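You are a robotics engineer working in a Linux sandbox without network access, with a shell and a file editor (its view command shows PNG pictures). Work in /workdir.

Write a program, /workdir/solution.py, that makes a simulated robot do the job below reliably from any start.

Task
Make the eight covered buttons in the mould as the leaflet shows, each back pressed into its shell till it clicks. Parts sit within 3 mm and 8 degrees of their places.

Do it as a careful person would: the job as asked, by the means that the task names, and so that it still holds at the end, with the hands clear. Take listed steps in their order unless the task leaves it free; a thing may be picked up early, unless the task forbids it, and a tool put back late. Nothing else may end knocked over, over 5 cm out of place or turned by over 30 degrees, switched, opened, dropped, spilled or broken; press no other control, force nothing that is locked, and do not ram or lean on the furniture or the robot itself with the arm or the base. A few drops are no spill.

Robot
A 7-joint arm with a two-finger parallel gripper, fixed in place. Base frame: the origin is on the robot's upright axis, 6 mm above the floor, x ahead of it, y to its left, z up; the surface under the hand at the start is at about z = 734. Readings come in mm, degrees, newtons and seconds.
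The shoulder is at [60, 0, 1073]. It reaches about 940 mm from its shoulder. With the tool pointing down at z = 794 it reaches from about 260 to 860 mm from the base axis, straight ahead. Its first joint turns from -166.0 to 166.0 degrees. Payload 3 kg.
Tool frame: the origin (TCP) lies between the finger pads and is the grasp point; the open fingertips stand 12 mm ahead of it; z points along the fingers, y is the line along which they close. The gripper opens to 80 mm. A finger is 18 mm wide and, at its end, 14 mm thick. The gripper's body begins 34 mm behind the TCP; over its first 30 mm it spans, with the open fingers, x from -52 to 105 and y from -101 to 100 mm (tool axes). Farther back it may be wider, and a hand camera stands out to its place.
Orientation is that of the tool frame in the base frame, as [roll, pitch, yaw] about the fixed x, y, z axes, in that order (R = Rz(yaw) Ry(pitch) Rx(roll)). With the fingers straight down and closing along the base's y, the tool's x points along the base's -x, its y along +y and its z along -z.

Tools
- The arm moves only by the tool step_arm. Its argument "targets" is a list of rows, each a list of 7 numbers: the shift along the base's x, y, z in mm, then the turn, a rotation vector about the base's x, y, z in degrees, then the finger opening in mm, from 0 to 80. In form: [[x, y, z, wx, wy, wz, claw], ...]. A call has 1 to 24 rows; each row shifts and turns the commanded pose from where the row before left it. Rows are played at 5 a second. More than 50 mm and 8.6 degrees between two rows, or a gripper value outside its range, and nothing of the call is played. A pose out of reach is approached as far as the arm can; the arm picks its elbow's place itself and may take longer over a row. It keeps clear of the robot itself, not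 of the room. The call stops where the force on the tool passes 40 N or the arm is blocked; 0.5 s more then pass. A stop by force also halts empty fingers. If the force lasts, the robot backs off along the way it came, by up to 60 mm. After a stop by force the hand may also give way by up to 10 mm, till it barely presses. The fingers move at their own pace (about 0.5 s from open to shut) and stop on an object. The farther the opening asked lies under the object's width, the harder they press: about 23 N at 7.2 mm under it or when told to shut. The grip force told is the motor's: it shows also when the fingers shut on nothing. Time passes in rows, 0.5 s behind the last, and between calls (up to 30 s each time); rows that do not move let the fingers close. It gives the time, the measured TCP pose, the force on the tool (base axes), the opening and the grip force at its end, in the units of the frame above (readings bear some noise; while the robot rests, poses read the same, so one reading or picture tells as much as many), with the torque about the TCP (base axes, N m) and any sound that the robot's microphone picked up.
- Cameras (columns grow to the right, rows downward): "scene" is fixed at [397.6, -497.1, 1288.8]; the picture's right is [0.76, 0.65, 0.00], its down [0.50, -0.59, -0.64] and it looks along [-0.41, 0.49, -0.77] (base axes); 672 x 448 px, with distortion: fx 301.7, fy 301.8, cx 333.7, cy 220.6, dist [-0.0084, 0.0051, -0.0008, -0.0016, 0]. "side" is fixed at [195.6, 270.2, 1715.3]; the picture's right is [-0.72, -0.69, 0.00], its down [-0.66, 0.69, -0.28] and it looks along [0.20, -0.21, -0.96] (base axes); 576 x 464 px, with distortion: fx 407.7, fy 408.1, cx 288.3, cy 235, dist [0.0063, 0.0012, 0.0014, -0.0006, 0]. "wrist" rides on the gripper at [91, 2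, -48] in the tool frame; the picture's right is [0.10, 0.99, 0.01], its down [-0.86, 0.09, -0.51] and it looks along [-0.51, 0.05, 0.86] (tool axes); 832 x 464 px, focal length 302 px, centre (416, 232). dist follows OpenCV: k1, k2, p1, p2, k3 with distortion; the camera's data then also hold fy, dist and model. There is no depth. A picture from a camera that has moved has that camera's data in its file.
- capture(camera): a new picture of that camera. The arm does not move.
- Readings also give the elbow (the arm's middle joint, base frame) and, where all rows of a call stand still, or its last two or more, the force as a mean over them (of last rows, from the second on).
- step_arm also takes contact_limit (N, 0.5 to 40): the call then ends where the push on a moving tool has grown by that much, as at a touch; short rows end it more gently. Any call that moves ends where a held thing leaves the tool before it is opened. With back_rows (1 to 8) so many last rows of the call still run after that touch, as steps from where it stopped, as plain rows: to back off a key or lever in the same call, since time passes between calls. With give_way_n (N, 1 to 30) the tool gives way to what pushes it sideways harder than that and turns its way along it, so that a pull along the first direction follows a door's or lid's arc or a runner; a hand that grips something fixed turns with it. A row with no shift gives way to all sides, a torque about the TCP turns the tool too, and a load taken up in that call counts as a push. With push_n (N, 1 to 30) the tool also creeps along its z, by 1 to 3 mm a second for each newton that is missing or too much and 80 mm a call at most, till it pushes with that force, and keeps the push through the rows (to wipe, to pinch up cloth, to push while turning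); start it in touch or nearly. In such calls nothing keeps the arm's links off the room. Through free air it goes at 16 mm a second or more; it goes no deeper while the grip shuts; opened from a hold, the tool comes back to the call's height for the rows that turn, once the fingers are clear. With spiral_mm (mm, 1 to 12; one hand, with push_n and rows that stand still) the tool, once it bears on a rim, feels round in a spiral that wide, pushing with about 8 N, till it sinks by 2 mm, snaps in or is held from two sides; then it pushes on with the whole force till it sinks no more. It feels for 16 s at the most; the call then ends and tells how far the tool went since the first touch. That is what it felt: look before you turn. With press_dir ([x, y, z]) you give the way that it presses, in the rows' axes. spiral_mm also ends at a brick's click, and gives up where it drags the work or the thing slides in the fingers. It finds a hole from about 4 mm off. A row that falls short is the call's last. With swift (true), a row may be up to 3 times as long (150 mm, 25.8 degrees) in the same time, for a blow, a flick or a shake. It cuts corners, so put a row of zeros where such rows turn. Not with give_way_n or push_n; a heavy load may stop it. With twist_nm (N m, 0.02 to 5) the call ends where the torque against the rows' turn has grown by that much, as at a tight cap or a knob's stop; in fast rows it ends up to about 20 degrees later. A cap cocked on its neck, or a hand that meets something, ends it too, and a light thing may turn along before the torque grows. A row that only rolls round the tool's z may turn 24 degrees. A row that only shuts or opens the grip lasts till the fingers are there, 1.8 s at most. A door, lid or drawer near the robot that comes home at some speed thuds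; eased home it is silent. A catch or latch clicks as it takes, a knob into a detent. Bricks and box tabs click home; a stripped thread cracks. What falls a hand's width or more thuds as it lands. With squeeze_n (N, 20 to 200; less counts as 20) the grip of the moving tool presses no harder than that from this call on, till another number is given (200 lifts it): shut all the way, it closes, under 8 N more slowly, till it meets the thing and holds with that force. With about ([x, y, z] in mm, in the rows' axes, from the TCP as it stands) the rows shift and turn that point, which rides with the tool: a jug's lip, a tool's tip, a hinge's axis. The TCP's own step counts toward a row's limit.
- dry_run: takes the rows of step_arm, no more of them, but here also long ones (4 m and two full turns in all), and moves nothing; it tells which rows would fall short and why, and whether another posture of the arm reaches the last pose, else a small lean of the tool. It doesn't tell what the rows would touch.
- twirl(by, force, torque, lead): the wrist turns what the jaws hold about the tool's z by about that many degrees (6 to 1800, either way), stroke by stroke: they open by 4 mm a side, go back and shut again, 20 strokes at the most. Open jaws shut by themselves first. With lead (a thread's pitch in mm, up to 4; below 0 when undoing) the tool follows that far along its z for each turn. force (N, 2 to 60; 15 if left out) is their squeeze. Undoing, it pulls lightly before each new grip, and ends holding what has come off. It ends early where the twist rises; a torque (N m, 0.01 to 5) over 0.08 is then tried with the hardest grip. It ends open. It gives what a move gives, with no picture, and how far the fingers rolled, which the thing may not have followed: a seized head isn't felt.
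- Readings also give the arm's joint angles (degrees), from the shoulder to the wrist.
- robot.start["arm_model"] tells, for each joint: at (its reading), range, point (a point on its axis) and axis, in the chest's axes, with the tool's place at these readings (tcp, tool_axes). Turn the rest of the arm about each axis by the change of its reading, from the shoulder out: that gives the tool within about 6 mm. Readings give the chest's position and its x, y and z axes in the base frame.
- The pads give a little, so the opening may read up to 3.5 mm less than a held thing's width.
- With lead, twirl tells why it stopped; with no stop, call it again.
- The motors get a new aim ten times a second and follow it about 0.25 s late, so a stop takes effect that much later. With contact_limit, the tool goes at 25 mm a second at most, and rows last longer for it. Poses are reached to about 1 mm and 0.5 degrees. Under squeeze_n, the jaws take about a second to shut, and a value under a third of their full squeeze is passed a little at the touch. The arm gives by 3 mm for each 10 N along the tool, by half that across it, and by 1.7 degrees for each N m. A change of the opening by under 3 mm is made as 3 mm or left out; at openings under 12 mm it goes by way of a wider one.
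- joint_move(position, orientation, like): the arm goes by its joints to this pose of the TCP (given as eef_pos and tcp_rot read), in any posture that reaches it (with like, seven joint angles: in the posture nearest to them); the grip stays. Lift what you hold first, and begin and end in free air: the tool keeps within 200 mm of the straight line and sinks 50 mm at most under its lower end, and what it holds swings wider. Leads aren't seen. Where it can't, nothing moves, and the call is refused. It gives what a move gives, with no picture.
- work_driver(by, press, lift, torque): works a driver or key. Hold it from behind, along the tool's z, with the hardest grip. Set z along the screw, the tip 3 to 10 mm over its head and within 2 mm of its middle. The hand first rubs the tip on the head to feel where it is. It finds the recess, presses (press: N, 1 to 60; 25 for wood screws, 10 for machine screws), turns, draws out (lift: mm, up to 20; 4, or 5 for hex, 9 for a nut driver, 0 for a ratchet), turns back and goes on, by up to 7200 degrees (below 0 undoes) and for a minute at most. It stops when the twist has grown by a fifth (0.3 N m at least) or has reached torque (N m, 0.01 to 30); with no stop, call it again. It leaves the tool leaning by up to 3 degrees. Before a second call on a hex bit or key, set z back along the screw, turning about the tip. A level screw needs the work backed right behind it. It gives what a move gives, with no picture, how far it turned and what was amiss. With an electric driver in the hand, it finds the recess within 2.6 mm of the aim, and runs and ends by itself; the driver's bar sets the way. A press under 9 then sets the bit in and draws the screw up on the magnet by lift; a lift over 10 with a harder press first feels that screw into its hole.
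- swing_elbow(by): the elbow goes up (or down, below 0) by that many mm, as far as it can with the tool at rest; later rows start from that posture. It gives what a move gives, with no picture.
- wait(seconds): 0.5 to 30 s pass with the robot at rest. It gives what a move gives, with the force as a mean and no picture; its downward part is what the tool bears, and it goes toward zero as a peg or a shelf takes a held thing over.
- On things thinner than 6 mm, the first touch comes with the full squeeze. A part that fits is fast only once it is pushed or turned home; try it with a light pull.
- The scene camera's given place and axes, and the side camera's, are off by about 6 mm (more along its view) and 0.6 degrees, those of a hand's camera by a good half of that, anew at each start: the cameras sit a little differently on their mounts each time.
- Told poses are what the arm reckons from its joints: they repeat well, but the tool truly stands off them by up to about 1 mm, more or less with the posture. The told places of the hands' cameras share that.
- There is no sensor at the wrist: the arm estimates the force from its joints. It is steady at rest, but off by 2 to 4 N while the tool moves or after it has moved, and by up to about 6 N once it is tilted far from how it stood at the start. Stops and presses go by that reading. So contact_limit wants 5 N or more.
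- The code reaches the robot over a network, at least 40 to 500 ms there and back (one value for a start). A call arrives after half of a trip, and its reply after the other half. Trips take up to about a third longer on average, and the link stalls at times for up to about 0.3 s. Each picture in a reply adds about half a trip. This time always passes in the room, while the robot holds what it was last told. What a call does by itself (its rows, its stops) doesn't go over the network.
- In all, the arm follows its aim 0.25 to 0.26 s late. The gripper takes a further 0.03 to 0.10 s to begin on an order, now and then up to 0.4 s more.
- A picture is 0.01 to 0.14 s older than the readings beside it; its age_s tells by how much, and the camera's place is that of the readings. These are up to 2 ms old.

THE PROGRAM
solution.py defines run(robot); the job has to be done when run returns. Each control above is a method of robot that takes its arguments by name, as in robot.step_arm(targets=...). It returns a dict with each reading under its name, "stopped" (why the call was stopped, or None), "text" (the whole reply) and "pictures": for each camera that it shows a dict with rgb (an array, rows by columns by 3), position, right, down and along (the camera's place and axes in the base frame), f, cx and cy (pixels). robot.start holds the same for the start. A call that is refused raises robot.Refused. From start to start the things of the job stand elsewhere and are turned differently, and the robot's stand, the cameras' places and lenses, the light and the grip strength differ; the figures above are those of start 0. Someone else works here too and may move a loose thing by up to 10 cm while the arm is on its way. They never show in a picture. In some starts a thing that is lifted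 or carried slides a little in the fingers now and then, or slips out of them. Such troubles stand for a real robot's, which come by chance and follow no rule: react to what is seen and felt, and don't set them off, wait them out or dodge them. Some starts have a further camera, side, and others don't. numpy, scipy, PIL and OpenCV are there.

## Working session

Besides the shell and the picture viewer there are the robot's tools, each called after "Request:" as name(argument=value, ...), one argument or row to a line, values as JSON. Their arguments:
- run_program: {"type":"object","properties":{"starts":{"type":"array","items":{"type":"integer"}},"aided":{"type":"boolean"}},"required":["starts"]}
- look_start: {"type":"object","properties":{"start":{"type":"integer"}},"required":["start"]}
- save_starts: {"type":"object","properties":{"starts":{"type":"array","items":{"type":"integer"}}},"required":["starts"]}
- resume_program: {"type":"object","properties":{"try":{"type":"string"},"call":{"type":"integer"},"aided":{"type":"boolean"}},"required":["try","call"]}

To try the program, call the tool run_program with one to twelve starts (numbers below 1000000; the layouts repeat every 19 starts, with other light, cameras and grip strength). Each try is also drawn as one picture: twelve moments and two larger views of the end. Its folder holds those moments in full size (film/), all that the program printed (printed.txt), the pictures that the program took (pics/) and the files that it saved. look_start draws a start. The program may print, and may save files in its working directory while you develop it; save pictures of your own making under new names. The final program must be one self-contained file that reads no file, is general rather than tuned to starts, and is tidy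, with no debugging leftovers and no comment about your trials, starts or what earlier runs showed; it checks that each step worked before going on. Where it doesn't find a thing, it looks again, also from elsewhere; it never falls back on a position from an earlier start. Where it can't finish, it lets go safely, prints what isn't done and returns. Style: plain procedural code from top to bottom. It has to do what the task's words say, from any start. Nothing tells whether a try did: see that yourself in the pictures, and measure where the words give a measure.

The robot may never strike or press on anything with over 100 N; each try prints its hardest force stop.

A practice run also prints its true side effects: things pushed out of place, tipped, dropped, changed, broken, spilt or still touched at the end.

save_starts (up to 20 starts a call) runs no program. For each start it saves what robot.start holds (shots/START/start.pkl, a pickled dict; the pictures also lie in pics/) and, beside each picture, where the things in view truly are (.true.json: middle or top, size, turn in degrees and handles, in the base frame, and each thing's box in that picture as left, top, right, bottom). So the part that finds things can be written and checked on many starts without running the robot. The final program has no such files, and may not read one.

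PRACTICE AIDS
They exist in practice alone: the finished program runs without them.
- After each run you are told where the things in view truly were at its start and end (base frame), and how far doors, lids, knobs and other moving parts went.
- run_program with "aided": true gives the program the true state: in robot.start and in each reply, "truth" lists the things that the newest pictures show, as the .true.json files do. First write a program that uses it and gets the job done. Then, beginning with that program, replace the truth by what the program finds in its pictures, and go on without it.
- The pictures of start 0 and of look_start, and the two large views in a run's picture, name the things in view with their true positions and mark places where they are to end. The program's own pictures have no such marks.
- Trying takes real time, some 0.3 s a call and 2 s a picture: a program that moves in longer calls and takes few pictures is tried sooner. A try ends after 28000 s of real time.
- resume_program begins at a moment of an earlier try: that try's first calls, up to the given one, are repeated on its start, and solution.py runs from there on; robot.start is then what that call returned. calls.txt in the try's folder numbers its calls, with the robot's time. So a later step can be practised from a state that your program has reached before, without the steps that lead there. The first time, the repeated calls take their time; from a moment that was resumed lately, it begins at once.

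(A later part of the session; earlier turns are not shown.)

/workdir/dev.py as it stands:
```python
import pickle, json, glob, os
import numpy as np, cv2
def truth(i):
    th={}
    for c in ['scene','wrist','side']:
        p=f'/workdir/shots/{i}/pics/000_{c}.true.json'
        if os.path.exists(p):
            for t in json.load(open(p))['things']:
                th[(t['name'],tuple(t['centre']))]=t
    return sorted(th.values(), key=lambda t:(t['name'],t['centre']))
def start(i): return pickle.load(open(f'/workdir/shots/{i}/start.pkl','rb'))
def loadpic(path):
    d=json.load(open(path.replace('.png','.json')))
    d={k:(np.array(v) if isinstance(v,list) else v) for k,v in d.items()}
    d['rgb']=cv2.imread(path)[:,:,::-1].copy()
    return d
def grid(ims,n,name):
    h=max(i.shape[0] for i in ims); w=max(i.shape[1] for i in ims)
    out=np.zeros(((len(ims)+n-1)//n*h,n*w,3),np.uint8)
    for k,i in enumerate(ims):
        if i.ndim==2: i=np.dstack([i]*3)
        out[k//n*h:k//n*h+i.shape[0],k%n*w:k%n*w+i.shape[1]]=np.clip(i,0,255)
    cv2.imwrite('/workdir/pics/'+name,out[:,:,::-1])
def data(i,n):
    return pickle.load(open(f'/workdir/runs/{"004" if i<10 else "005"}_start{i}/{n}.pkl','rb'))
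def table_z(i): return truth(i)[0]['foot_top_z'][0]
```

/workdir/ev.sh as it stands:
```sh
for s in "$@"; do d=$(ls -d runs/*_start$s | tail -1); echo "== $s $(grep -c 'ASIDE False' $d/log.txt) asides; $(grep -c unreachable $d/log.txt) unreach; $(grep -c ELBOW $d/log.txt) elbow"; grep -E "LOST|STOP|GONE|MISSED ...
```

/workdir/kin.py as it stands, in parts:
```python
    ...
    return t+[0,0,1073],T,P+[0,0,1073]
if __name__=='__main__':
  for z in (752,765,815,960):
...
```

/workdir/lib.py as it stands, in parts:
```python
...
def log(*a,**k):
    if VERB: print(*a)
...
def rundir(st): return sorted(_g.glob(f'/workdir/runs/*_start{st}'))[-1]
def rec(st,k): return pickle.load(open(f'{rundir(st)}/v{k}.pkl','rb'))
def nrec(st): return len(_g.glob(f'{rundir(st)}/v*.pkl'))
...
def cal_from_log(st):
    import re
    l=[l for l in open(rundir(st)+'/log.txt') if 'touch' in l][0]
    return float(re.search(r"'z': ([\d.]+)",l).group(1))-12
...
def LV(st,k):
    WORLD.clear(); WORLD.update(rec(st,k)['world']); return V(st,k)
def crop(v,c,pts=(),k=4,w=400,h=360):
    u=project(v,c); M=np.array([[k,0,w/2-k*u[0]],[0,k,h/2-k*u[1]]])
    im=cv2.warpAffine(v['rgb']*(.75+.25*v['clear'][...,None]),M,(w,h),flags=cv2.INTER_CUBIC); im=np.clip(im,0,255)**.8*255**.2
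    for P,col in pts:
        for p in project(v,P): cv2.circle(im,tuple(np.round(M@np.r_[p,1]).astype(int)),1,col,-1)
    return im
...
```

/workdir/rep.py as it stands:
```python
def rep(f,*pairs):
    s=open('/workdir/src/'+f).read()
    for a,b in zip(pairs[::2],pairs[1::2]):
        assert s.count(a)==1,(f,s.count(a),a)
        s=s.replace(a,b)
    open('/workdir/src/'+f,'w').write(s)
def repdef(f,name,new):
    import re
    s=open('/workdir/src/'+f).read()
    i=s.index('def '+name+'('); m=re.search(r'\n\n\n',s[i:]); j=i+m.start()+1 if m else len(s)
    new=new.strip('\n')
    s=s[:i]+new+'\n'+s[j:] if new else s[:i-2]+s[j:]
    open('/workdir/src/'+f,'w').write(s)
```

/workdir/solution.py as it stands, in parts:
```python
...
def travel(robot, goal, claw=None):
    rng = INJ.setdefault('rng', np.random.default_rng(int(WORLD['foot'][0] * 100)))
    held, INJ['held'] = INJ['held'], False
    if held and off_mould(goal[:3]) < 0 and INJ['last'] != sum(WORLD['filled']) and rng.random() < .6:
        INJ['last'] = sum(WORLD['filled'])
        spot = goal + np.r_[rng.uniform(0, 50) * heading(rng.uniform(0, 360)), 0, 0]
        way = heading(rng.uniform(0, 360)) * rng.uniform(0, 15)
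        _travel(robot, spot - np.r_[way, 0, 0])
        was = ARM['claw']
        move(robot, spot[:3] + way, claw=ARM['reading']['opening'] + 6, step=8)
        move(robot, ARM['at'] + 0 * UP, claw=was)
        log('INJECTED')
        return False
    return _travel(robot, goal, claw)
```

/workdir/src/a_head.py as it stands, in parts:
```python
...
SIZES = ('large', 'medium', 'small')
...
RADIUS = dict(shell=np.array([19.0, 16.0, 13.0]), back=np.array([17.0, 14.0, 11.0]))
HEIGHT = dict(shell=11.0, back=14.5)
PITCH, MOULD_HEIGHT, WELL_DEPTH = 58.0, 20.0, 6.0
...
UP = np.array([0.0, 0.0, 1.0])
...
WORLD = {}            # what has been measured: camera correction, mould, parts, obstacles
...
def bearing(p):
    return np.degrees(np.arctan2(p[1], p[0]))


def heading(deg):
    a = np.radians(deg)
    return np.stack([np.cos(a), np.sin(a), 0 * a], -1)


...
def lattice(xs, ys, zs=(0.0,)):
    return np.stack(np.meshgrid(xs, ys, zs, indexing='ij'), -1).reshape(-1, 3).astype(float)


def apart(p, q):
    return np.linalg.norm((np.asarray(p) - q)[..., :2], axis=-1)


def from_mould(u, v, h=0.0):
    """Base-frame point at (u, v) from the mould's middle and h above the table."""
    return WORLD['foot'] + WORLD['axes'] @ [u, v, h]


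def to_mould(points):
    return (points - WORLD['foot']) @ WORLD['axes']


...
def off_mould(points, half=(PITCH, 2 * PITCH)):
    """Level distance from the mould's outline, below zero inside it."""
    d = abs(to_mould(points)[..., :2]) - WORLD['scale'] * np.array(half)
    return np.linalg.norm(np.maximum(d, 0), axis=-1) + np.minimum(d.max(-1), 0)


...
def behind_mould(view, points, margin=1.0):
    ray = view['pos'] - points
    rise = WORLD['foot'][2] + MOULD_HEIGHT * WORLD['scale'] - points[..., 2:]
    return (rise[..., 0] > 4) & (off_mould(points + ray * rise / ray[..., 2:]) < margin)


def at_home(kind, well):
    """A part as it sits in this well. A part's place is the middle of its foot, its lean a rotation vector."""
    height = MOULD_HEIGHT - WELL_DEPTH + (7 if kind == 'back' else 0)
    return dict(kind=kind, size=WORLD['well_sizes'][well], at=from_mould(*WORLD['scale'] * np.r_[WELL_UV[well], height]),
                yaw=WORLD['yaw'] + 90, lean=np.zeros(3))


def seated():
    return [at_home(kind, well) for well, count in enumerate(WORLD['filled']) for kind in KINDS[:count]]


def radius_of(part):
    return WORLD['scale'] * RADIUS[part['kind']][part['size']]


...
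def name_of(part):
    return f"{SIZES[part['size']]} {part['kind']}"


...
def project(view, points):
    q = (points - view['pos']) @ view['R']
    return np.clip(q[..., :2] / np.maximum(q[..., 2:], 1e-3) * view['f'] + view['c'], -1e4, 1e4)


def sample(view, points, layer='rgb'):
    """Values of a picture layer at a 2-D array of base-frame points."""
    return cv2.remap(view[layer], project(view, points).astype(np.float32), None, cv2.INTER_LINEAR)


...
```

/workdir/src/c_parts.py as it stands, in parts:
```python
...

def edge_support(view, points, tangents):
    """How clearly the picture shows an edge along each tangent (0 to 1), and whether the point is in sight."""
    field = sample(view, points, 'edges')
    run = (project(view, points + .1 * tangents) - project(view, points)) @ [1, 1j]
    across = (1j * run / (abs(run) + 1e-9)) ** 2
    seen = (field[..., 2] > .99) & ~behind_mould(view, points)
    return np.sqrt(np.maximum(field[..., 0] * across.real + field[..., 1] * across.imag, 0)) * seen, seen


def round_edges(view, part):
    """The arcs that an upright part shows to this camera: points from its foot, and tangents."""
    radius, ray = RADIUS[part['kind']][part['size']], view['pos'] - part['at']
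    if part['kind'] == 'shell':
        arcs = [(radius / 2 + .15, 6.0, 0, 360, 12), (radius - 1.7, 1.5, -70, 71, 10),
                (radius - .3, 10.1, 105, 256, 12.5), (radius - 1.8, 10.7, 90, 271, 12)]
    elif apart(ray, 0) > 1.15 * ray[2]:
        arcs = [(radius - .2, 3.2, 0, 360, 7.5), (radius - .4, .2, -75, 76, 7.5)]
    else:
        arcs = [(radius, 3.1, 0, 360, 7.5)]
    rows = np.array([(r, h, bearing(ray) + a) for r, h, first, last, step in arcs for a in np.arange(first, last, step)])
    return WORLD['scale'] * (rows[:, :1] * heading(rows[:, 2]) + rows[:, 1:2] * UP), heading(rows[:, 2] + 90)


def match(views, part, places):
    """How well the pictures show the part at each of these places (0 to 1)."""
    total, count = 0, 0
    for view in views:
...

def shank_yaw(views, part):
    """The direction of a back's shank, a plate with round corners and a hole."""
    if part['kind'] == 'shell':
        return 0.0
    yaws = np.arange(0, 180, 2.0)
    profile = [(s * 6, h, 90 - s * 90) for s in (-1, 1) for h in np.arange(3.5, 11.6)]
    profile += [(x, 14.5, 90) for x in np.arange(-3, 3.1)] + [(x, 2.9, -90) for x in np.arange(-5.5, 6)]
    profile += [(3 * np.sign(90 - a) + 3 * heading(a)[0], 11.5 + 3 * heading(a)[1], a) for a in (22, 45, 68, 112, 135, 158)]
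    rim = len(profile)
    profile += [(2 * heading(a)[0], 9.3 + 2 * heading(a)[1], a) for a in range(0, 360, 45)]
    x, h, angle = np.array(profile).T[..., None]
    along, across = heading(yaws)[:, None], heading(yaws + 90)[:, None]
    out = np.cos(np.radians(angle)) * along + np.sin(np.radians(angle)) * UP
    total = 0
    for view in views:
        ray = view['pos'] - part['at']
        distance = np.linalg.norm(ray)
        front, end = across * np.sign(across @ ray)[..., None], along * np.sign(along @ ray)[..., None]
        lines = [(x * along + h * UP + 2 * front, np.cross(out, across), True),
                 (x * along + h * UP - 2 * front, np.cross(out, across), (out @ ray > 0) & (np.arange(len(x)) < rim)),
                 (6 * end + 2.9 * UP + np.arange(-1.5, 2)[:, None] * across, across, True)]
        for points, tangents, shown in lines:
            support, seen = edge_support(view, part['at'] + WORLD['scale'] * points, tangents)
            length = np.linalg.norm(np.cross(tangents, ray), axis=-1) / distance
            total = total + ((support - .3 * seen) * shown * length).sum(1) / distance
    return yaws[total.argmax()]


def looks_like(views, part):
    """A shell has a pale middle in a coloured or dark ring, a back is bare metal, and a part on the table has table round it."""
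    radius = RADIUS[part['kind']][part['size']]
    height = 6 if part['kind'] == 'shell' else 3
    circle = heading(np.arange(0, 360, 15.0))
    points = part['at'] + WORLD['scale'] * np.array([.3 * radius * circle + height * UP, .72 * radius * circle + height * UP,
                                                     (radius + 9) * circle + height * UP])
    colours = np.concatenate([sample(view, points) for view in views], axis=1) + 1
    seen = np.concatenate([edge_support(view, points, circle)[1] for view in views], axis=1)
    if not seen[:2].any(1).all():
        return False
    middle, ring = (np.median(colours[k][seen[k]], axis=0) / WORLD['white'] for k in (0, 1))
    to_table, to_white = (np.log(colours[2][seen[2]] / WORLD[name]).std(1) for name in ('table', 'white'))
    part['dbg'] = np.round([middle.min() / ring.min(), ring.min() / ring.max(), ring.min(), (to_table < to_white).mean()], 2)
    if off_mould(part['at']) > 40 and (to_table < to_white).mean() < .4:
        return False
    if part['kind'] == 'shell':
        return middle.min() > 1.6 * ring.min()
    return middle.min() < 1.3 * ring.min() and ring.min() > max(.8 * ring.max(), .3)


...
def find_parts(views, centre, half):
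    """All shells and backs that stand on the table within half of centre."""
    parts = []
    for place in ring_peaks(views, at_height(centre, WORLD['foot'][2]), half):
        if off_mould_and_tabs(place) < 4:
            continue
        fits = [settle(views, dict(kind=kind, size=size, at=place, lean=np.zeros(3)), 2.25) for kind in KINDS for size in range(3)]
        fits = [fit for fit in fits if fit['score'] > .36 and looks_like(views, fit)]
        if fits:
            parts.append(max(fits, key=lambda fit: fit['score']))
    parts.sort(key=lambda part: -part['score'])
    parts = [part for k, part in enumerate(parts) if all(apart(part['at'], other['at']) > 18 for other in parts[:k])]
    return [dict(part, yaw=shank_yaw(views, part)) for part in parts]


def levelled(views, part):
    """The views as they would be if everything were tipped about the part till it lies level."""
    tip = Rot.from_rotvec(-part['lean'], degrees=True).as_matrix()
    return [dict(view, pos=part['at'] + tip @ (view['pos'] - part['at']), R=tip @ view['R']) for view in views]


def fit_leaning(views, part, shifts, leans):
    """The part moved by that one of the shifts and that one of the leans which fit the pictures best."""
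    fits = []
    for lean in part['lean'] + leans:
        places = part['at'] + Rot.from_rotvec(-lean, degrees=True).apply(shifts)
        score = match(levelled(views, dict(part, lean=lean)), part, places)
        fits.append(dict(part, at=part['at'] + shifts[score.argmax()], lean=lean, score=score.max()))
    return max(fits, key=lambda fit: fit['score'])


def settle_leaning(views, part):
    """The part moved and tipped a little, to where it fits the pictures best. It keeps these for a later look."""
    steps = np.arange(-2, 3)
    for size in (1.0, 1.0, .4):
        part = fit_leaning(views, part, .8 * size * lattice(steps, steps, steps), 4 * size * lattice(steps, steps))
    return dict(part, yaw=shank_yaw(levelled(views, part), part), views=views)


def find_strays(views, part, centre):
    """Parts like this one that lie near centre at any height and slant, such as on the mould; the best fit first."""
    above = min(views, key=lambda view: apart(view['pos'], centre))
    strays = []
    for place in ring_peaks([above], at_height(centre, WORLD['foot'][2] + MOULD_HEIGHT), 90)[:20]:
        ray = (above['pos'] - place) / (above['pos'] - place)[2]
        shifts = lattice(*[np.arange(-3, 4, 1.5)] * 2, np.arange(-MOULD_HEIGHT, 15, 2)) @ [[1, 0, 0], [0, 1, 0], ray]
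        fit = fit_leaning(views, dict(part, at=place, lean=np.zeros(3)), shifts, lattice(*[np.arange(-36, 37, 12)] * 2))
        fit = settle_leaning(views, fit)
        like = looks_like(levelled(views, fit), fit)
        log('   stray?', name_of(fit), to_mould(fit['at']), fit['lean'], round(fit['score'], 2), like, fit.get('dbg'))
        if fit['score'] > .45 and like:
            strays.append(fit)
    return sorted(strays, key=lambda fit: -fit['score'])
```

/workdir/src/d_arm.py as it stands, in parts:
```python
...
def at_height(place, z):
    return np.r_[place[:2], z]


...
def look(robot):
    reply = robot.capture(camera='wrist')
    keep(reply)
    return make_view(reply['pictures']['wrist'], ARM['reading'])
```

```bash
cd /workdir && cat > t8.py <<'E'
import sys,re
from lib import *
def odd(st,k):
    d=rec(st,k); WORLD.update(d['world']); out=[]
    for t in d['truth']:
        if 'button' not in t['name']: continue
        c=np.array(t['centre']); m=to_mould(c); kind=t['name'].split()[2]
        if np.linalg.norm(c-d['reading']['eef_pos'])<25: continue
        if m[2]<8.5 and t['tilt']<3: continue
        if any(name_of(s)==t['name'].replace('button ','') and np.linalg.norm(s['at']+UP*HEIGHT[kind]/2*WORLD['scale']-c)<2.5 for s in seated()) and t['tilt']<3: continue
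        out.append(f"{t['name'][0]}{kind[0]} {m.round().astype(int)} t{t['tilt']}")
    return out
if __name__=='__main__':
  for st in map(int,sys.argv[1:]):
    k=0; line=''
    for l in open(rundir(st)+'/log.txt'):
        if ' picture ' in l: k=int(l.split()[-1])
        elif 'INJECTED' in l or ('=====' in l and line):
            if line: print(line[:330])
            line=f"{st} t{l.split()[0]} p{k+1} {odd(st,k+1)} " if 'INJ' in l else ''
        elif 'STRAY' in l:
            w=list(map(float,re.sub(r'[\[\]]',' ',l).split()[4:])); line+=f"S{to_mould(np.array(w[:3])).round().astype(int)}t{np.hypot(*w[3:5]):.0f},{w[-1]:.2f} "
        else:
            for a,b in (('SEARCH','?'),('MISSED','M'),('GONE','G'),('ASIDE','A'),('passed its limit','F!'),("'clicked': True",'ok'),("'clicked': False",'noclick')):
                if a in l and line: line+=b+' '
E
python3 t8.py 126 127 128 129; grep -m1 -B14 -A3 "112 N" runs/015_start129/log.txt | sed "s/'stops so far[^,]*,[^,]*//" | cut -c1-190
```

```text
126 t118 p19 ['ls [ 14 100  26] t19'] A ? S[ 12 100  22]t23,0.71 A ? A 
126 t301 p42 ['ms [ -9 -54  27] t0'] A ? S[ -9 -55  22]t4,0.67 A 
126 t481 p63 ['ss [-19   6  27] t0'] A ? S[-19   5  21]t3,0.66 A 
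126 t614 p78 ['ss [ 59 -83  27] t0'] A ? S[ 59 -82  21]t7,0.67 A 
126 t762 p97 ['lb [ -7 -82  32] t14'] A ? S[ -9 -84  25]t12,0.62 A ok 
126 t928 p113 ['ms [-31 -31  22] t9', 'lb [ -6 -37  31] t10'] A ? S[ -8 -36  24]t9,0.63 A ok 
126 t1118 p132 ['mb [-43 -50  32] t19'] A ? S[  -5 -135    3]t46,0.48 M ? S[-36 -92   1]t29,0.67 G ? S[-37 -92   3]t30,0.67 G ? S[-37 -91   0]t28,0.68 G ? S[-36 -91   2]t30,0.69 G ? S[ 69 -94   7]t54,0.57 G 
S[-38 -90   0]t30,0.68 G ? S[-36 -91   2]t28,0.68 G ? S[   2 -136    6]t48,0.46 M ? S[-29 -99  32]t39,0.45 M ? S[-44 -45  -2]t25,0.55 G ? S[-43 -48   1]t28,0.56 G ? S[-43 -46  -2]t24,0.55 G 
S[-43 -47  -2]t27,0.55 G ? S[-43 -45  -3]t25,0.56 M G ? S[-34 -49  25]t12,0.57 A ok 
126 t2391 p316 ['ms [-32 -26  22] t14', 'sb [ 84 -77   6] t131'] A G ? S[  30 -136   -1]t58,0.59 G ? S[  57 -112   -1]t28,0.50 G ? S[33 28 29]t34,0.46 M ? S[27 32 27]t40,0.47 M ? S[-35  94  20]t23,0.46 M 
S[-31 -25  18]t14,0.67 A A 
126 t3052 p401 ['mb [-32 -31  31] t1', 'sb [ 84 -77   6] t131'] A ? S[-31 -31  24]t0,0.85 A ? ok 
126 t3279 p427 ['mb [-34  87  34] t11', 'sb [ 84 -77   6] t131'] A ? S[-34  85  27]t6,0.69 A ? ok 
127 t74 p13 ['ls [-24 -75  20] t14'] A ? S[-24 -74  15]t17,0.68 A A ? 
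127 t253 p38 ['ls [37 53 23] t0'] A ? S[37 53 18]t3,0.68 A 
127 t391 p56 ['ms [-48  44  23] t0'] A ? S[-49  44  18]t5,0.68 A 
127 t509 p71 ['ms [-25  28  21] t14'] A ? S[-24  29  17]t16,0.70 A 
127 t652 p86 ['ss [-27  26  19] t9'] A ? 
127 t734 p97 ['ss [-21  51  23] t0', 'ss [-27  26  19] t9'] A 
S[-20  51  18]t12,0.61 A 
127 t994 p128 ['ss [-27  26  19] t9'] A ? G A ok 
127 t1122 p143 ['ss [-27  26  19] t9', 'mb [   2 -141    6] t139'] A ? S[22 82 29]t63,0.51 G ? S[23 80 27]t62,0.51 G ? S[23 80 27]t60,0.51 M ? S[24 78 27]t38,0.47 M ? S[25 79 26]t31,0.48 M ? S[24 82 27]t33,0.47 M 
S[25 79 27]t32,0.47 M ? S[-23 -32  13]t27,0.49 A G ? S[-24 -25  13]t8,0.55 M ? S[-25 -26  15]t7,0.53 M ? S[-28 -30  14]t13,0.52 M ? S[  -3 -118   10]t50,0.52 G 
127 t2081 p281 ['sb [  3 -99  25] t0', 'mb [-114   73   13] t0', 'mb [   2 -141    6] t139'] A ? S[   3 -100   19]t10,0.64 A ok 
S[-24 -26  14]t5,0.54 M ? S[  -3 -118    9]t48,0.52 G ? S[-28  28  14]t13,0.63 A G 
127 t2483 p336 ['mb [-62  83   6] t139', 'mb [-114   73   13] t0', 'sb [-110   -2   13] t0', 'mb [   2 -141    6] t139'] A ? S[-113   73    7]t1,0.85 A G 
S[-109  140    7]t1,0.86 A G ? S[-110  140    7]t2,0.86 A ? S[-110  140    7]t0,0.86 A ? G ? S[-109  140    7]t0,0.87 A ? S[-110  139    6]t0,0.85 A 
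128 t74 p13 ['ls [-15 -48  24] t0'] A ? S[-15 -47  19]t4,0.71 A 
128 t195 p28 ['ls [ 39 -47  24] t0'] A ? S[ 39 -47  19]t2,0.70 A 
128 t314 p43 ['ls [27 76 21] t16'] A ? S[27 74 17]t19,0.70 A 
128 t452 p61 ['ms [ 15 144   6] t10'] A ? 
128 t512 p71 ['ms [24 24 21] t18'] A ? S[22 23 16]t18,0.73 A 
128 t665 p89 [] A ? 
128 t778 p104 [] A ? ok 
128 t850 p113 ['lb [ 74 -11   6] t146'] A ? S[ 74 -11   7]t46,0.59 M M M ? S[ 71 -10   8]t22,0.57 M ? S[ 71 -11   8]t23,0.58 M ? S[62 97  6]t56,0.63 G 
S[61 83  6]t56,0.63 G ? S[ 74 -11   7]t47,0.57 M M ? S[63  4  4]t56,0.61 G ? S[ 63 -44   4]t56,0.59 G ? S[ 74 -11   7]t47,0.57 M M 
128 t1622 p219 ['lb [ 73 -12   6] t146', 'mb [-11  35  29] t17'] A ? S[-13  34  23]t15,0.57 A ok 
128 t1878 p246 ['ss [-30  26  20] t14', 'lb [ 73 -12   6] t146', 'sb [-44   8  26] t0'] A ? S[24 27 28]t51,0.49 G ? S[-32  25  15]t20,0.65 A ? S[-46   8  -1]t15,0.51 M 
S[-46  32  -3]t9,0.48 M G ? ok 
S[-29 -28  14]t6,0.72 A M A ok 
S[-28 -28  14]t5,0.70 M ? S[-28 -27  16]t8,0.69 M ? S[-28 -27  15]t13,0.69 M ? 
S[-46 -57  -4]t19,0.52 G ? S[-40   6   0]t17,0.62 G ? S[-46 -57  -4]t17,0.53 G ? S[23 27 28]t51,0.49 G ? S[23 27 29]t51,0.50 G ? S[-38   4   1]t24,0.62 M G 
129 t121 p19 ['ls [24 94 22] t14'] A ? S[23 94 18]t17,0.71 A 
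129 t255 p34 ['ms [ -5 -37  26] t0'] A ? S[ -5 -37  21]t2,0.66 A 
129 t419 p53 ['ms [35 32 22] t16'] A ? S[37 33 18]t18,0.67 A 
129 t542 p68 ['ss [-13  28  26] t0'] A ? S[-14  28  21]t8,0.64 A 
129 t739 p91 ['lb [-23 -53  31] t13'] A ? S[-23 -51  25]t11,0.58 A ok 
129 t890 p106 ['lb [ 35 -28  32] t13'] A ? S[ 37 -27  26]t14,0.72 A ? ok 
129 t1150 p134 ['lb [ 28 130  18] t64'] A ? S[  2 132  13]t57,0.45 G ? S[  3 131  -1]t40,0.47 G ? S[   1 -132    3]t39,0.51 G ? S[   2 -132    2]t38,0.53 G ? S[  5 129  12]t48,0.47 G ? S[   1 -132    2]t38,0.54 G 
129 t1765 p223 ['lb [ 28 130  18] t64', 'mb [-39  98  33] t0'] A ? S[ -1 133  -3]t43,0.50 G ? S[31 96 11]t14,0.52 G ? S[31 90 19]t34,0.46 M M M ? S[32 95 11]t27,0.54 G 
S[-50  22  14]t35,0.63 G ? S[ 20 144   6]t9,0.46 M M ? S[  -2 -132   13]t51,0.50 G ? S[-39  99  27]t4,0.64 A ok 
129 t2881 p357 ['lb [ 7 92 32] t16'] A ? S[ 9 92 25]t15,0.64 A ok 
129 t3037 p372 ['mb [ 34 140   7] t139'] A ? F! F! F! F! F! F! 
3052    move [ 337.9 -224.8  961.    -7.4   20. ] 80.0 e [ 0.3 -0.5  0.5] [0.6, -1.8, 0.9] 79.3  
3052    picture 376
3054    move [ 456.9 -240.3  961.    -7.4    8. ] 80.0 e [-0.4 -0.2 -0.1] [-0.5, -1.7, 0.3] 79.3  
3054    picture 377
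3057    move [427.   -4.5 961.   -7.4   0. ] 80.0 e [ 1.3 -0.4 -0.1] [-0.1, -0.5, 0.8] 79.3  
3057 stock back 1 [ 842.83 -173.12  745.97] [ 394. -114.    0.] 78.0 0.37 [0.67 0.81 0.49 0.52]
3066    move [427.3  -4.6 814.   -7.4   0. ] 80.0 e [0.1 0.7 0.1] [-0.8, -1.5, 2.2] 79.3  
3066 plan {'pose': array([ 841.5, -175.8,  765.1,  423. ,  -10. ]), 'width': 15.8, 'direct': False, 'cost': 1737.5, 'gap': 20, 'room': -117.8}
3068    move [427.   -4.5 814.   -7.4   0. ] 15.8 e [ 0.5 -0.1  0.3] [-0.3, -1.5, 2.4] 16.2  
3070    move [427.   -4.5 814.  423.    0. ] 15.8 e [ 0.5 -0.  -0.1] [-0.3, -1.0, 1.7] 16.2  
3072    move [ 841.5 -175.8  814.   423.   -10. ] 15.8 e [-229.2   95.1    1.3] [-0.2, 0.6, 1.5] 16.2 {, 'stopped in row 7': 'the force on the tool passed its limit at 40 N (the readings are
3072 plan {'pose': array([ 841.5, -175.8,  765.1,  423. ,  -10. ]), 'width': 15.8, 'direct': False, 'cost': 1787.5, 'gap': 20, 'room': -117.8}
3074    move [ 841.5 -175.8  814.   423.   -10. ] 15.8 e [-227.4   93.9    1.4] [-0.7, -1.8, 2.3] 16.2 {, 'stopped in row 2': 'the force on the tool passed its limit at 40 N (the readings ar
3074 plan {'pose': array([ 841.5, -175.8,  765.1,  423. ,  -10. ]), 'width': 15.8, 'direct': False, 'cost': 1837.5, 'gap': 20, 'room': -117.8}
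3075    move [ 841.5 -175.8  814.   423.   -10. ] 15.8 e [-165.1   67.8    2.2] [-2.2, -0.7, 1.4] 16.2 {, 'stopped in row 4': 'the force on the tool passed its limit at 112 N (the readings a
3075    unreachable [ 841.47 -175.79  765.15  423.    -10.  ]
3075    unreachable [ 841.7  -175.9   763.77  428.      0.  ]
3075    unreachable [ 841.47 -175.79  765.38  423.     12.  ]
```

```bash
cd /workdir && cat > t9.py <<'E'
from lib import *
ims=[]
for st,k,m in ((126,132,(-43,-50,32)),(126,316,(84,-77,6)),(127,143,(2,-141,6)),(128,113,(74,-11,6)),(129,134,(28,130,18)),(128,246,(-44,8,26))):
    ks=[j for j in range(k,k+30) if abs(rec(st,j)['reading']['eef_pos'][2]-rec(st,j)['world']['foot'][2]-160)<4][:4]
    for j in ks:
        v=LV(st,j); ims.append(crop(v,from_mould(*m),k=3,w=230,h=200))
grid(ims,8,'t.png')
E
python3 t9.py
```

```text
(no output)
```

View /workdir/pics/t.png

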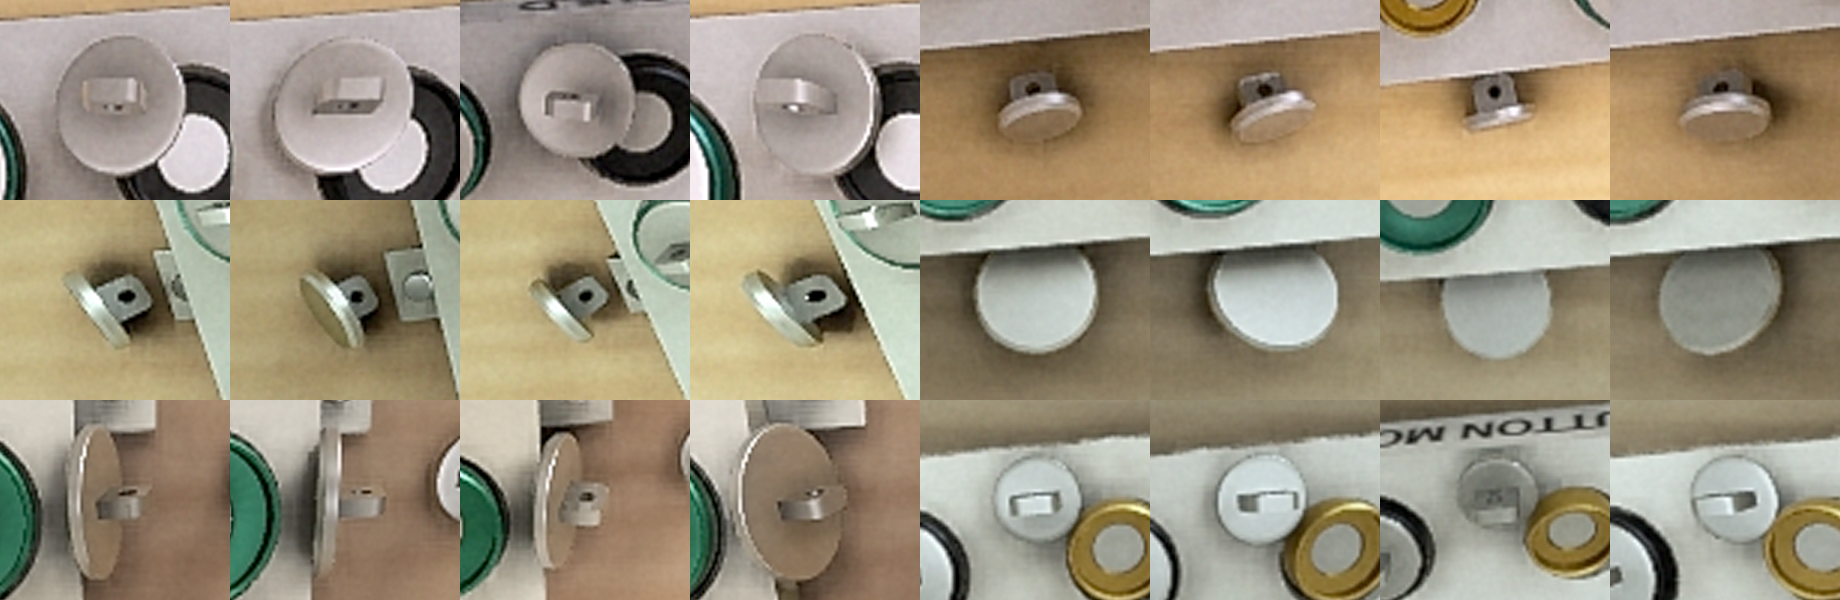

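```bash
cd /workdir && grep -h " plan " runs/01[134]_start*/log.txt | sed "s/.*'room': //; s/}//" | sort -n | head -24 | tr '\n' ' '; echo; grep -h " stock " runs/01[0134]_start*/log.txt | python3 -c "
import sys,re
a=[]
for l in sys.stdin:
    w=re.sub(r'[\[\]]',' ',l).split(); a.append((float(w[11]),w[2],w[3],w[7],w[8]))
print(len(a),sorted(a)[:12]); import numpy as np
uv=np.array([(float(x[3]),float(x[4])) for x in a]); print(uv.min(0),uv.max(0))"
python3 - <<'E'
from rep import *
repdef('a_head.py','axis_of','''
def axes_of(part):
    return Rot.from_rotvec(part['lean'], degrees=True).as_matrix()


def on_part(part, points):
    """Points given from the part's foot in its own axes and at the kit's nominal scale, in the base frame."""
    return part['at'] + WORLD['scale'] * points @ axes_of(part).T
''')
repdef('c_parts.py','round_edges','''
def round_edges(view, part):
    """The arcs that a part shows to this camera: points from its foot, and tangents."""
    radius, axes = RADIUS[part['kind']][part['size']], axes_of(part)
    ray = (view['pos'] - part['at']) @ axes
    slant = apart(ray, 0) / (abs(ray[2]) + 1e-6)
    if part['kind'] == 'back':
        face, far_face = (3.1, .2) if ray[2] > 0 else (.2, 3.1)
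        arcs = [(radius, face, 0, 360, 7.5)] if slant < 1.15 else [(radius - .2, face, 0, 360, 7.5), (radius - .4, far_face, -75, 76, 7.5)]
    elif slant < .45:
        arcs = [(radius / 2 + .15, 6.0, 0, 360, 12), (radius - .1, 5.0, -80, 81, 10), (radius - .1, 10.1, 90, 271, 10)]
    else:
        arcs = [(radius / 2 + .15, 6.0, 0, 360, 12), (radius - 1.7, 1.5, -70, 71, 10),
                (radius - .3, 10.1, 105, 256, 12.5), (radius - 1.8, 10.7, 90, 271, 12)]
    rows = np.array([(r, h, bearing(ray) + a) for r, h, first, last, step in arcs for a in np.arange(first, last, step)])
    return on_part(part, rows[:, :1] * heading(rows[:, 2]) + rows[:, 1:2] * UP) - part['at'], heading(rows[:, 2] + 90) @ axes.T
''')
repdef('c_parts.py','shank_yaw','''
def with_shank(views, part):
    """The part with the direction of its shank, a plate with round corners and a hole, and how clearly that shows."""
    if part['kind'] == 'shell':
        return dict(part, yaw=0.0)
    yaws, axes = np.arange(0, 180, 2.0), axes_of(part)
    profile = [(s * 6, h, 90 - s * 90) for s in (-1, 1) for h in np.arange(3.5, 11.6)]
    profile += [(x, 14.5, 90) for x in np.arange(-3, 3.1)] + [(x, 2.9, -90) for x in np.arange(-5.5, 6)]
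    profile += [(3 * np.sign(90 - a) + 3 * heading(a)[0], 11.5 + 3 * heading(a)[1], a) for a in (22, 45, 68, 112, 135, 158)]
    rim = len(profile)
    profile += [(2 * heading(a)[0], 9.3 + 2 * heading(a)[1], a) for a in range(0, 360, 45)]
    x, h, angle = np.array(profile).T[..., None]
    along, across = heading(yaws)[:, None], heading(yaws + 90)[:, None]
    out = np.cos(np.radians(angle)) * along + np.sin(np.radians(angle)) * UP
    total, count = 0, 1e-6
    for view in views:
        ray = (view['pos'] - part['at']) @ axes
        front, end = across * np.sign(across @ ray)[..., None], along * np.sign(along @ ray)[..., None]
        lines = [(x * along + h * UP + 2 * front, np.cross(out, across), True),
                 (x * along + h * UP - 2 * front, np.cross(out, across), (out @ ray > 0) & (np.arange(len(x)) < rim)),
                 (6 * end + 2.9 * UP + np.arange(-1.5, 2)[:, None] * across, across, True)]
        for points, tangents, shown in lines:
            support, seen = edge_support(view, on_part(part, points), tangents @ axes.T)
            weight = shown * np.linalg.norm(np.cross(tangents, ray), axis=-1) / (ray @ ray)
            total, count = total + (support * weight).sum(1), count + (seen * weight).sum(1)
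    best = (total - .3 * count).argmax()
    return dict(part, yaw=yaws[best], shank=total[best] / count[best])
''')
rep('c_parts.py',"""    points = part['at'] + WORLD['scale'] * np.array([.3 * radius * circle + height * UP, .72 * radius * circle + height * UP,
                                                     (radius + 9) * circle + height * UP])
""","""    points = on_part(part, np.array([r * circle + height * UP for r in (.3 * radius, .72 * radius, radius + 9)]))
""","    return [dict(part, yaw=shank_yaw(views, part)) for part in parts]","    return [with_shank(views, part) for part in parts]",
"fit['score'] > .36 and","fit['score'] > .4 and")
repdef('c_parts.py','levelled','')
repdef('c_parts.py','fit_leaning','')
repdef('c_parts.py','settle_leaning','')
repdef('c_parts.py','find_strays','')
s=open('src/c_parts.py').read().rstrip('\n')+'''


# ---------------------------------------------------------------- parts that have fallen

def half_sphere(count):
    """That many upward directions, evenly spread."""
    z = (np.arange(count) + .5) / count
    return np.sqrt(1 - z * z)[:, None] * heading(137.5 * np.arange(count)) + z[:, None] * UP


def floor_under(points):
    """The height over the table that a loose part cannot be below at these places."""
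    floor = np.where(off_mould(points) < -1.5, MOULD_HEIGHT, 0)
    for well, count in enumerate(WORLD['filled']):
        shell = at_home('shell', well)
        reach, height = ((1.5, -WELL_DEPTH), (0, 0), (-1.5, 4.5))[count]
        floor[apart(points, shell['at']) < radius_of(shell) + reach] = MOULD_HEIGHT + height
    return WORLD['scale'] * floor


def find_circles(views, centre, radius):
    """Middles and axes of the circles, at any height and slant, that the pictures show best near centre."""
    step, margin = 1.25, 16
    cells = np.arange(-72 - margin, 73 + margin) * step
    box = at_height(centre, WORLD['foot'][2]) + lattice(cells, cells, np.arange(40) * step).reshape(-1, 40, 3)
    directions, axes = half_sphere(60), half_sphere(200)
    support = np.zeros((len(directions), len(box), 40 + 2 * margin), np.uint8)
    for view in views:
        field = sample(view, box, 'edges')
        field *= ((field[..., 2] > .99) & ~behind_mould(view, box))[..., None]
        for layer, direction in zip(support, directions):
            layer[:, margin:-margin] += (200 / len(views) * along_edges(view, field, box[:, 12:13], direction)).astype(np.uint8)
    support[:, :, margin:-margin] *= to_mould(box)[..., 2] > floor_under(box) - 2
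    support = support.reshape(len(directions), len(cells), len(cells), -1)
    best, best_axis = np.zeros((2, 145, 145, 40), np.uint16)
    for k, axis in enumerate(axes):
        spokes = heading(np.arange(0, 360, 10)) @ axes_of(dict(lean=lean_toward(axis))).T
        votes = np.zeros_like(best)
        for spoke in spokes:
            x, y, z = np.round(margin + radius * spoke / step).astype(int)
            votes += support[abs(directions @ np.cross(axis, spoke)).argmax(), x:x + 145, y:y + 145, z:z + 40]
        best_axis[votes > best] = k
        best = np.maximum(best, votes)
    peaks = best == ndi.maximum_filter(best, 7)
    middles = box.reshape(len(cells), len(cells), 40, 3)[margin:-margin, margin:-margin]
    order = np.argsort(best[peaks])[::-1][:40]
    return zip(middles[peaks][order], axes[best_axis[peaks][order]])


def lean_toward(axis):
    return np.degrees(np.arccos(axis[2])) * heading(bearing(axis) + 90)


def settle_leaning(views, part):
    """The part moved and tipped a little, to where it fits the pictures best. It keeps these for a later look."""
    steps = np.arange(-2, 3)
    for size in (1.2, .8, .4):
        places, fits = part['at'] + .8 * size * lattice(steps, steps, steps), []
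        for tip in Rot.from_rotvec(4 * size * lattice(steps, steps) @ axes_of(part).T, degrees=True):
            fit = dict(part, lean=lean_toward(tip.apply(axes_of(part)[:, 2])))
            score = match(views, fit, places)
            fits.append(dict(fit, at=places[score.argmax()], score=score.max()))
        part = max(fits, key=lambda fit: fit['score'])
    return dict(with_shank(views, part), views=views)


def can_lie_so(views, part):
    """Whether a fit rests on what is below it, and shows the rest of the part as it should."""
    radius, tilt = RADIUS[part['kind']][part['size']], np.linalg.norm(part['lean'])
    edge = [(radius - 1.7, 1.5), (radius / 2, 0)] if part['kind'] == 'shell' else [(radius, 0), (radius, 3), (radius / 2, 0), (2, 14.5)]
    points = on_part(part, np.concatenate([r * heading(np.arange(0, 360, 15)) + h * UP for r, h in edge]))
    gap = (to_mould(points)[:, 2] - floor_under(points)).min()
    part['gap'] = gap
    if not -2.5 < gap < 7 or any(other['kind'] == 'back' and apart(other['at'], part['at']) < 10 for other in seated()):
        return False
    if part['kind'] == 'shell':
        return looks_like(views, part)
    return part['shank'] > .42 if tilt < 90 else 115 < tilt < 155 and off_mould(part['at']) > 5 and gap < 3.5


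def find_strays(views, part, centre):
    """Parts like this one that lie near centre in any way, such as on the mould or upside down; the best fit first."""
    shell = part['kind'] == 'shell'
    fits = []
    for middle, axis in find_circles(views, centre, radius_of(part) / (2 if shell else 1)):
        for up in [axis] if shell or off_mould(middle) < 0 else [axis, -axis]:
            foot = middle - WORLD['scale'] * (6 if shell else 3 if up[2] > 0 else 0) * up
            fits.append(settle_leaning(views, dict(part, at=foot, lean=lean_toward(up))))
    WORLD['fits'] = fits
    return sorted((fit for fit in fits if fit['score'] > .45 and can_lie_so(views, fit)), key=lambda fit: -fit['score'])
'''
open('src/c_parts.py','w').write(s)
repdef('c_parts.py','edge_support','''
def along_edges(view, field, points, tangents):
    """How clearly these samples of a picture's edge layer show an edge along each tangent (0 to 1)."""
    run = (project(view, points + .1 * tangents) - project(view, points)) @ [1, 1j]
    across = ((1j * run / (abs(run) + 1e-9)) ** 2).astype(np.complex64)
    return np.sqrt(np.clip(field[..., 0] * across.real + field[..., 1] * across.imag, 0, 1))


def edge_support(view, points, tangents):
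    """How clearly the picture shows an edge along each tangent, and whether the point is in sight."""
    field = sample(view, points, 'edges')
    seen = (field[..., 2] > .99) & ~behind_mould(view, points)
    return along_edges(view, field, points, tangents) * seen, seen
''')
E
cat > t10.py <<'E'
import sys,time,re
from lib import *
from multiprocessing import Pool
def cases(sts):
    for st in sts:
        L=open(rundir(st)+'/log.txt').read().split('\n'); k=0; want=None
        for l in L:
            if ' picture ' in l: k=int(l.split()[-1])
            elif 'INJECTED' in l: want=True
            elif 'SEARCH' in l and want:
                want=False
                ks=[j for j in range(k+7,k+11) if j<=nrec(st) and abs(rec(st,j)['reading']['eef_pos'][2]-rec(st,j)['world']['foot'][2]-160)<4]
                if len(ks)==4: yield st,ks,l.split()[2],l.split()[3]
def one(c):
    st,ks,size,kind=c; views=[LV(st,j) for j in ks]; part=dict(kind=kind,size=SIZES.index(size)); place=WORLD['lost'][name_of(part)][0]
    T=[t for t in views[0]['truth'] if t['name']==f'{size} button {kind}' and not any(name_of(s)==name_of(part) and apart(t['centre'],s['at'])<4 for s in seated()+WORLD['parts'])]
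    if not T: return f'{st} {ks[0]} none'
    t=min(T,key=lambda t:apart(t['centre'],place)); t0=time.time(); good=find_strays(views,part,place); t0=time.time()-t0
    mid=lambda f: on_part(f,UP*HEIGHT[kind]/2)
    d=lambda f: f"{f['score']:.2f}"+(f"/{f['shank']:.2f}" if kind=='back' else '')+f" t{np.linalg.norm(f['lean']):.0f} g{f.get('gap',99):.1f}"
    right=[f for f in WORLD['fits'] if np.linalg.norm(mid(f)-t['centre'])<4 and abs(np.linalg.norm(f['lean'])-t['tilt'])<20]
    r=max(right,key=lambda f:f['score'],default=None); wrong=[f for f in good if not any(f is x for x in right)]
    return f"{st} {ks[0]} {size[0]}{kind[0]} t{t['tilt']} {t0:.0f}s "+('OK  ' if good and any(good[0] is x for x in right) else 'BAD ')+(f"{d(r)} e{(mid(r)-t['centre']).round(1)}" if r else 'unfound')+' | '+'; '.join(d(f)+str(to_mould(f['at']).round().astype(int)) for f in wrong[:2])
if __name__=='__main__':
    cv2.setNumThreads(1)
    C=[c for c in cases(map(int,sys.argv[2:])) if c[3][0] in sys.argv[1]]
    with Pool(os.cpu_count()) as p:
        for r in p.imap(one,C): print(r,flush=True)
E
nproc; free -g | head -2; OMP_NUM_THREADS=1 OPENBLAS_NUM_THREADS=1 timeout 570 python3 t10.py sb 126 127 128 129
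```

```text
-43.3 -42.1 -29.5 -28.3 -27.2 -27.1 -24.3 -24.1 -20.3 -20.2 -20.0 -19.4 -19.3 -19.2 -16.8 -14.0 -13.9 -13.9 -13.4 -13.4 -11.9 -11.7 -11.3 -11.3 
438 [(0.38, 'back', '2', '448.', '-101.'), (0.47, 'back', '2', '118.', '-166.'), (0.49, 'back', '2', '118.', '-166.'), (0.5, 'back', '1', '173.', '160.'), (0.5, 'back', '2', '96.', '255.'), (0.5, 'back', '2', '96.', '255.'), (0.53, 'back', '1', '137.', '235.'), (0.53, 'back', '1', '181.', '-173.'), (0.53, 'back', '1', '181.', '-173.'), (0.53, 'back', '2', '12.', '208.'), (0.54, 'back', '1', '181.', '-173.'), (0.54, 'back', '1', '49.', '-335.')]
[-217. -343.] [448. 345.]
2
               total        used        free      shared  buff/cache   available
Mem:               3           0           2           0           1           3
126 25 ls t19 27s OK  0.73 t23 g-1.3 e[-0.2  0.   0.5] | 
126 48 ms t0 27s OK  0.82 t1 g-0.4 e[-0.6 -0.7 -0.1] | 
126 69 ss t0 27s OK  0.69 t2 g-0.8 e[-0.2 -0.5 -0.5] | 
126 84 ss t0 26s OK  0.67 t3 g-0.4 e[-0.  -0.1 -0.2] | 
126 103 lb t14 33s BAD 0.62/0.41 t13 g-0.7 e[-0.7 -0.3  0.2] | 
126 119 lb t10 29s BAD 0.63/0.40 t7 g0.6 e[0.1 0.4 1. ] | 
126 138 mb t19 29s BAD 0.59/0.35 t16 g0.6 e[0.1 0.4 1.4] | 
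126 323 sb t131 28s BAD 0.43/0.40 t128 g99.0 e[-0.3 -0.1 -0.7] | 
126 407 mb t1 31s BAD 0.85/0.38 t0 g2.9 e[ 0.4 -0.5  1. ] | 
126 433 mb t11 28s BAD 0.69/0.32 t7 g3.1 e[ 0.1 -0.8 -0.2] | 
127 19 ls t14 27s OK  0.74 t17 g-1.9 e[-0.4  0.1 -0.8] | 
127 44 ls t0 27s OK  0.70 t3 g-1.1 e[ 0.  -0.3 -0.1] | 
127 62 ms t0 27s OK  0.79 t6 g-1.3 e[ 0.1 -0.5 -0.1] | 
127 77 ms t14 27s OK  0.80 t15 g-0.8 e[ 0.1 -0.2  0.3] | 
127 92 ss t9 26s OK  0.64 t11 g-0.5 e[-0.6  0.  -0.4] | 
127 103 ss t0 26s OK  0.65 t5 g-1.2 e[ 0.5  0.  -0.2] | 
127 149 mb t139 33s BAD unfound | 
127 287 sb t0 30s BAD 0.65/0.18 t12 g-2.2 e[-1.4 -0.1  0. ] | 0.62/0.19 t123 g-1.4[ 140 -100    9]; 0.62/0.14 t123 g-0.1[142 -81  10]
127 342 mb t0 28s OK  0.85/0.45 t2 g6.2 e[ 0.1 -0.5  0.3] | 0.62/0.12 t141 g-1.3[-65  83  10]
128 19 ls t0 25s OK  0.76 t2 g-1.0 e[ 0.   0.9 -0.1] | 
128 34 ls t0 25s OK  0.73 t2 g-0.6 e[0.1 0.3 0.2] | 
128 49 ls t16 26s OK  0.74 t20 g-1.5 e[0.3 0.3 0.3] | 
128 77 ms t18 27s OK  0.76 t18 g-1.2 e[ 0.2 -0.3 -0.2] | 
128 119 lb t146 33s BAD unfound | 0.52/0.18 t131 g-0.5[200  16  14]
128 225 mb t17 27s OK  0.57/0.52 t14 g0.6 e[-0.2  0.1  1. ] | 
128 252 sb t0 37s BAD 0.58/0.32 t16 g-2.3 e[0.5 1.1 0.7] | 
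129 25 ls t14 26s OK  0.73 t15 g-0.4 e[-0.2 -0.   0.9] | 
129 40 ms t0 27s OK  0.74 t5 g-0.6 e[ 0.  -0.2  0.6] | 
129 59 ms t16 27s OK  0.74 t22 g-1.3 e[ 0.2 -0.3  0.6] | 
129 74 ss t0 27s OK  0.68 t2 g-0.1 e[-0.2 -0.1  0.6] | 
129 97 lb t13 39s OK  0.58/0.42 t12 g0.5 e[0.5 0.8 1.4] | 
129 112 lb t13 34s OK  0.71/0.46 t14 g1.0 e[0.3 0.1 1.3] | 
129 140 lb t64 40s BAD 0.49/0.33 t64 g-1.2 e[ 1.   1.  -0.2] | 
129 229 mb t0 36s BAD 0.60/0.33 t5 g4.2 e[-0.4  0.6  0.8] | 
129 363 lb t16 38s BAD 0.64/0.34 t12 g0.1 e[0.9 0.3 0.1] | 
129 378 mb t139 33s OK  0.48/0.28 t139 g-0.3 e[-0.6 -0.5 -0.3] | 
```

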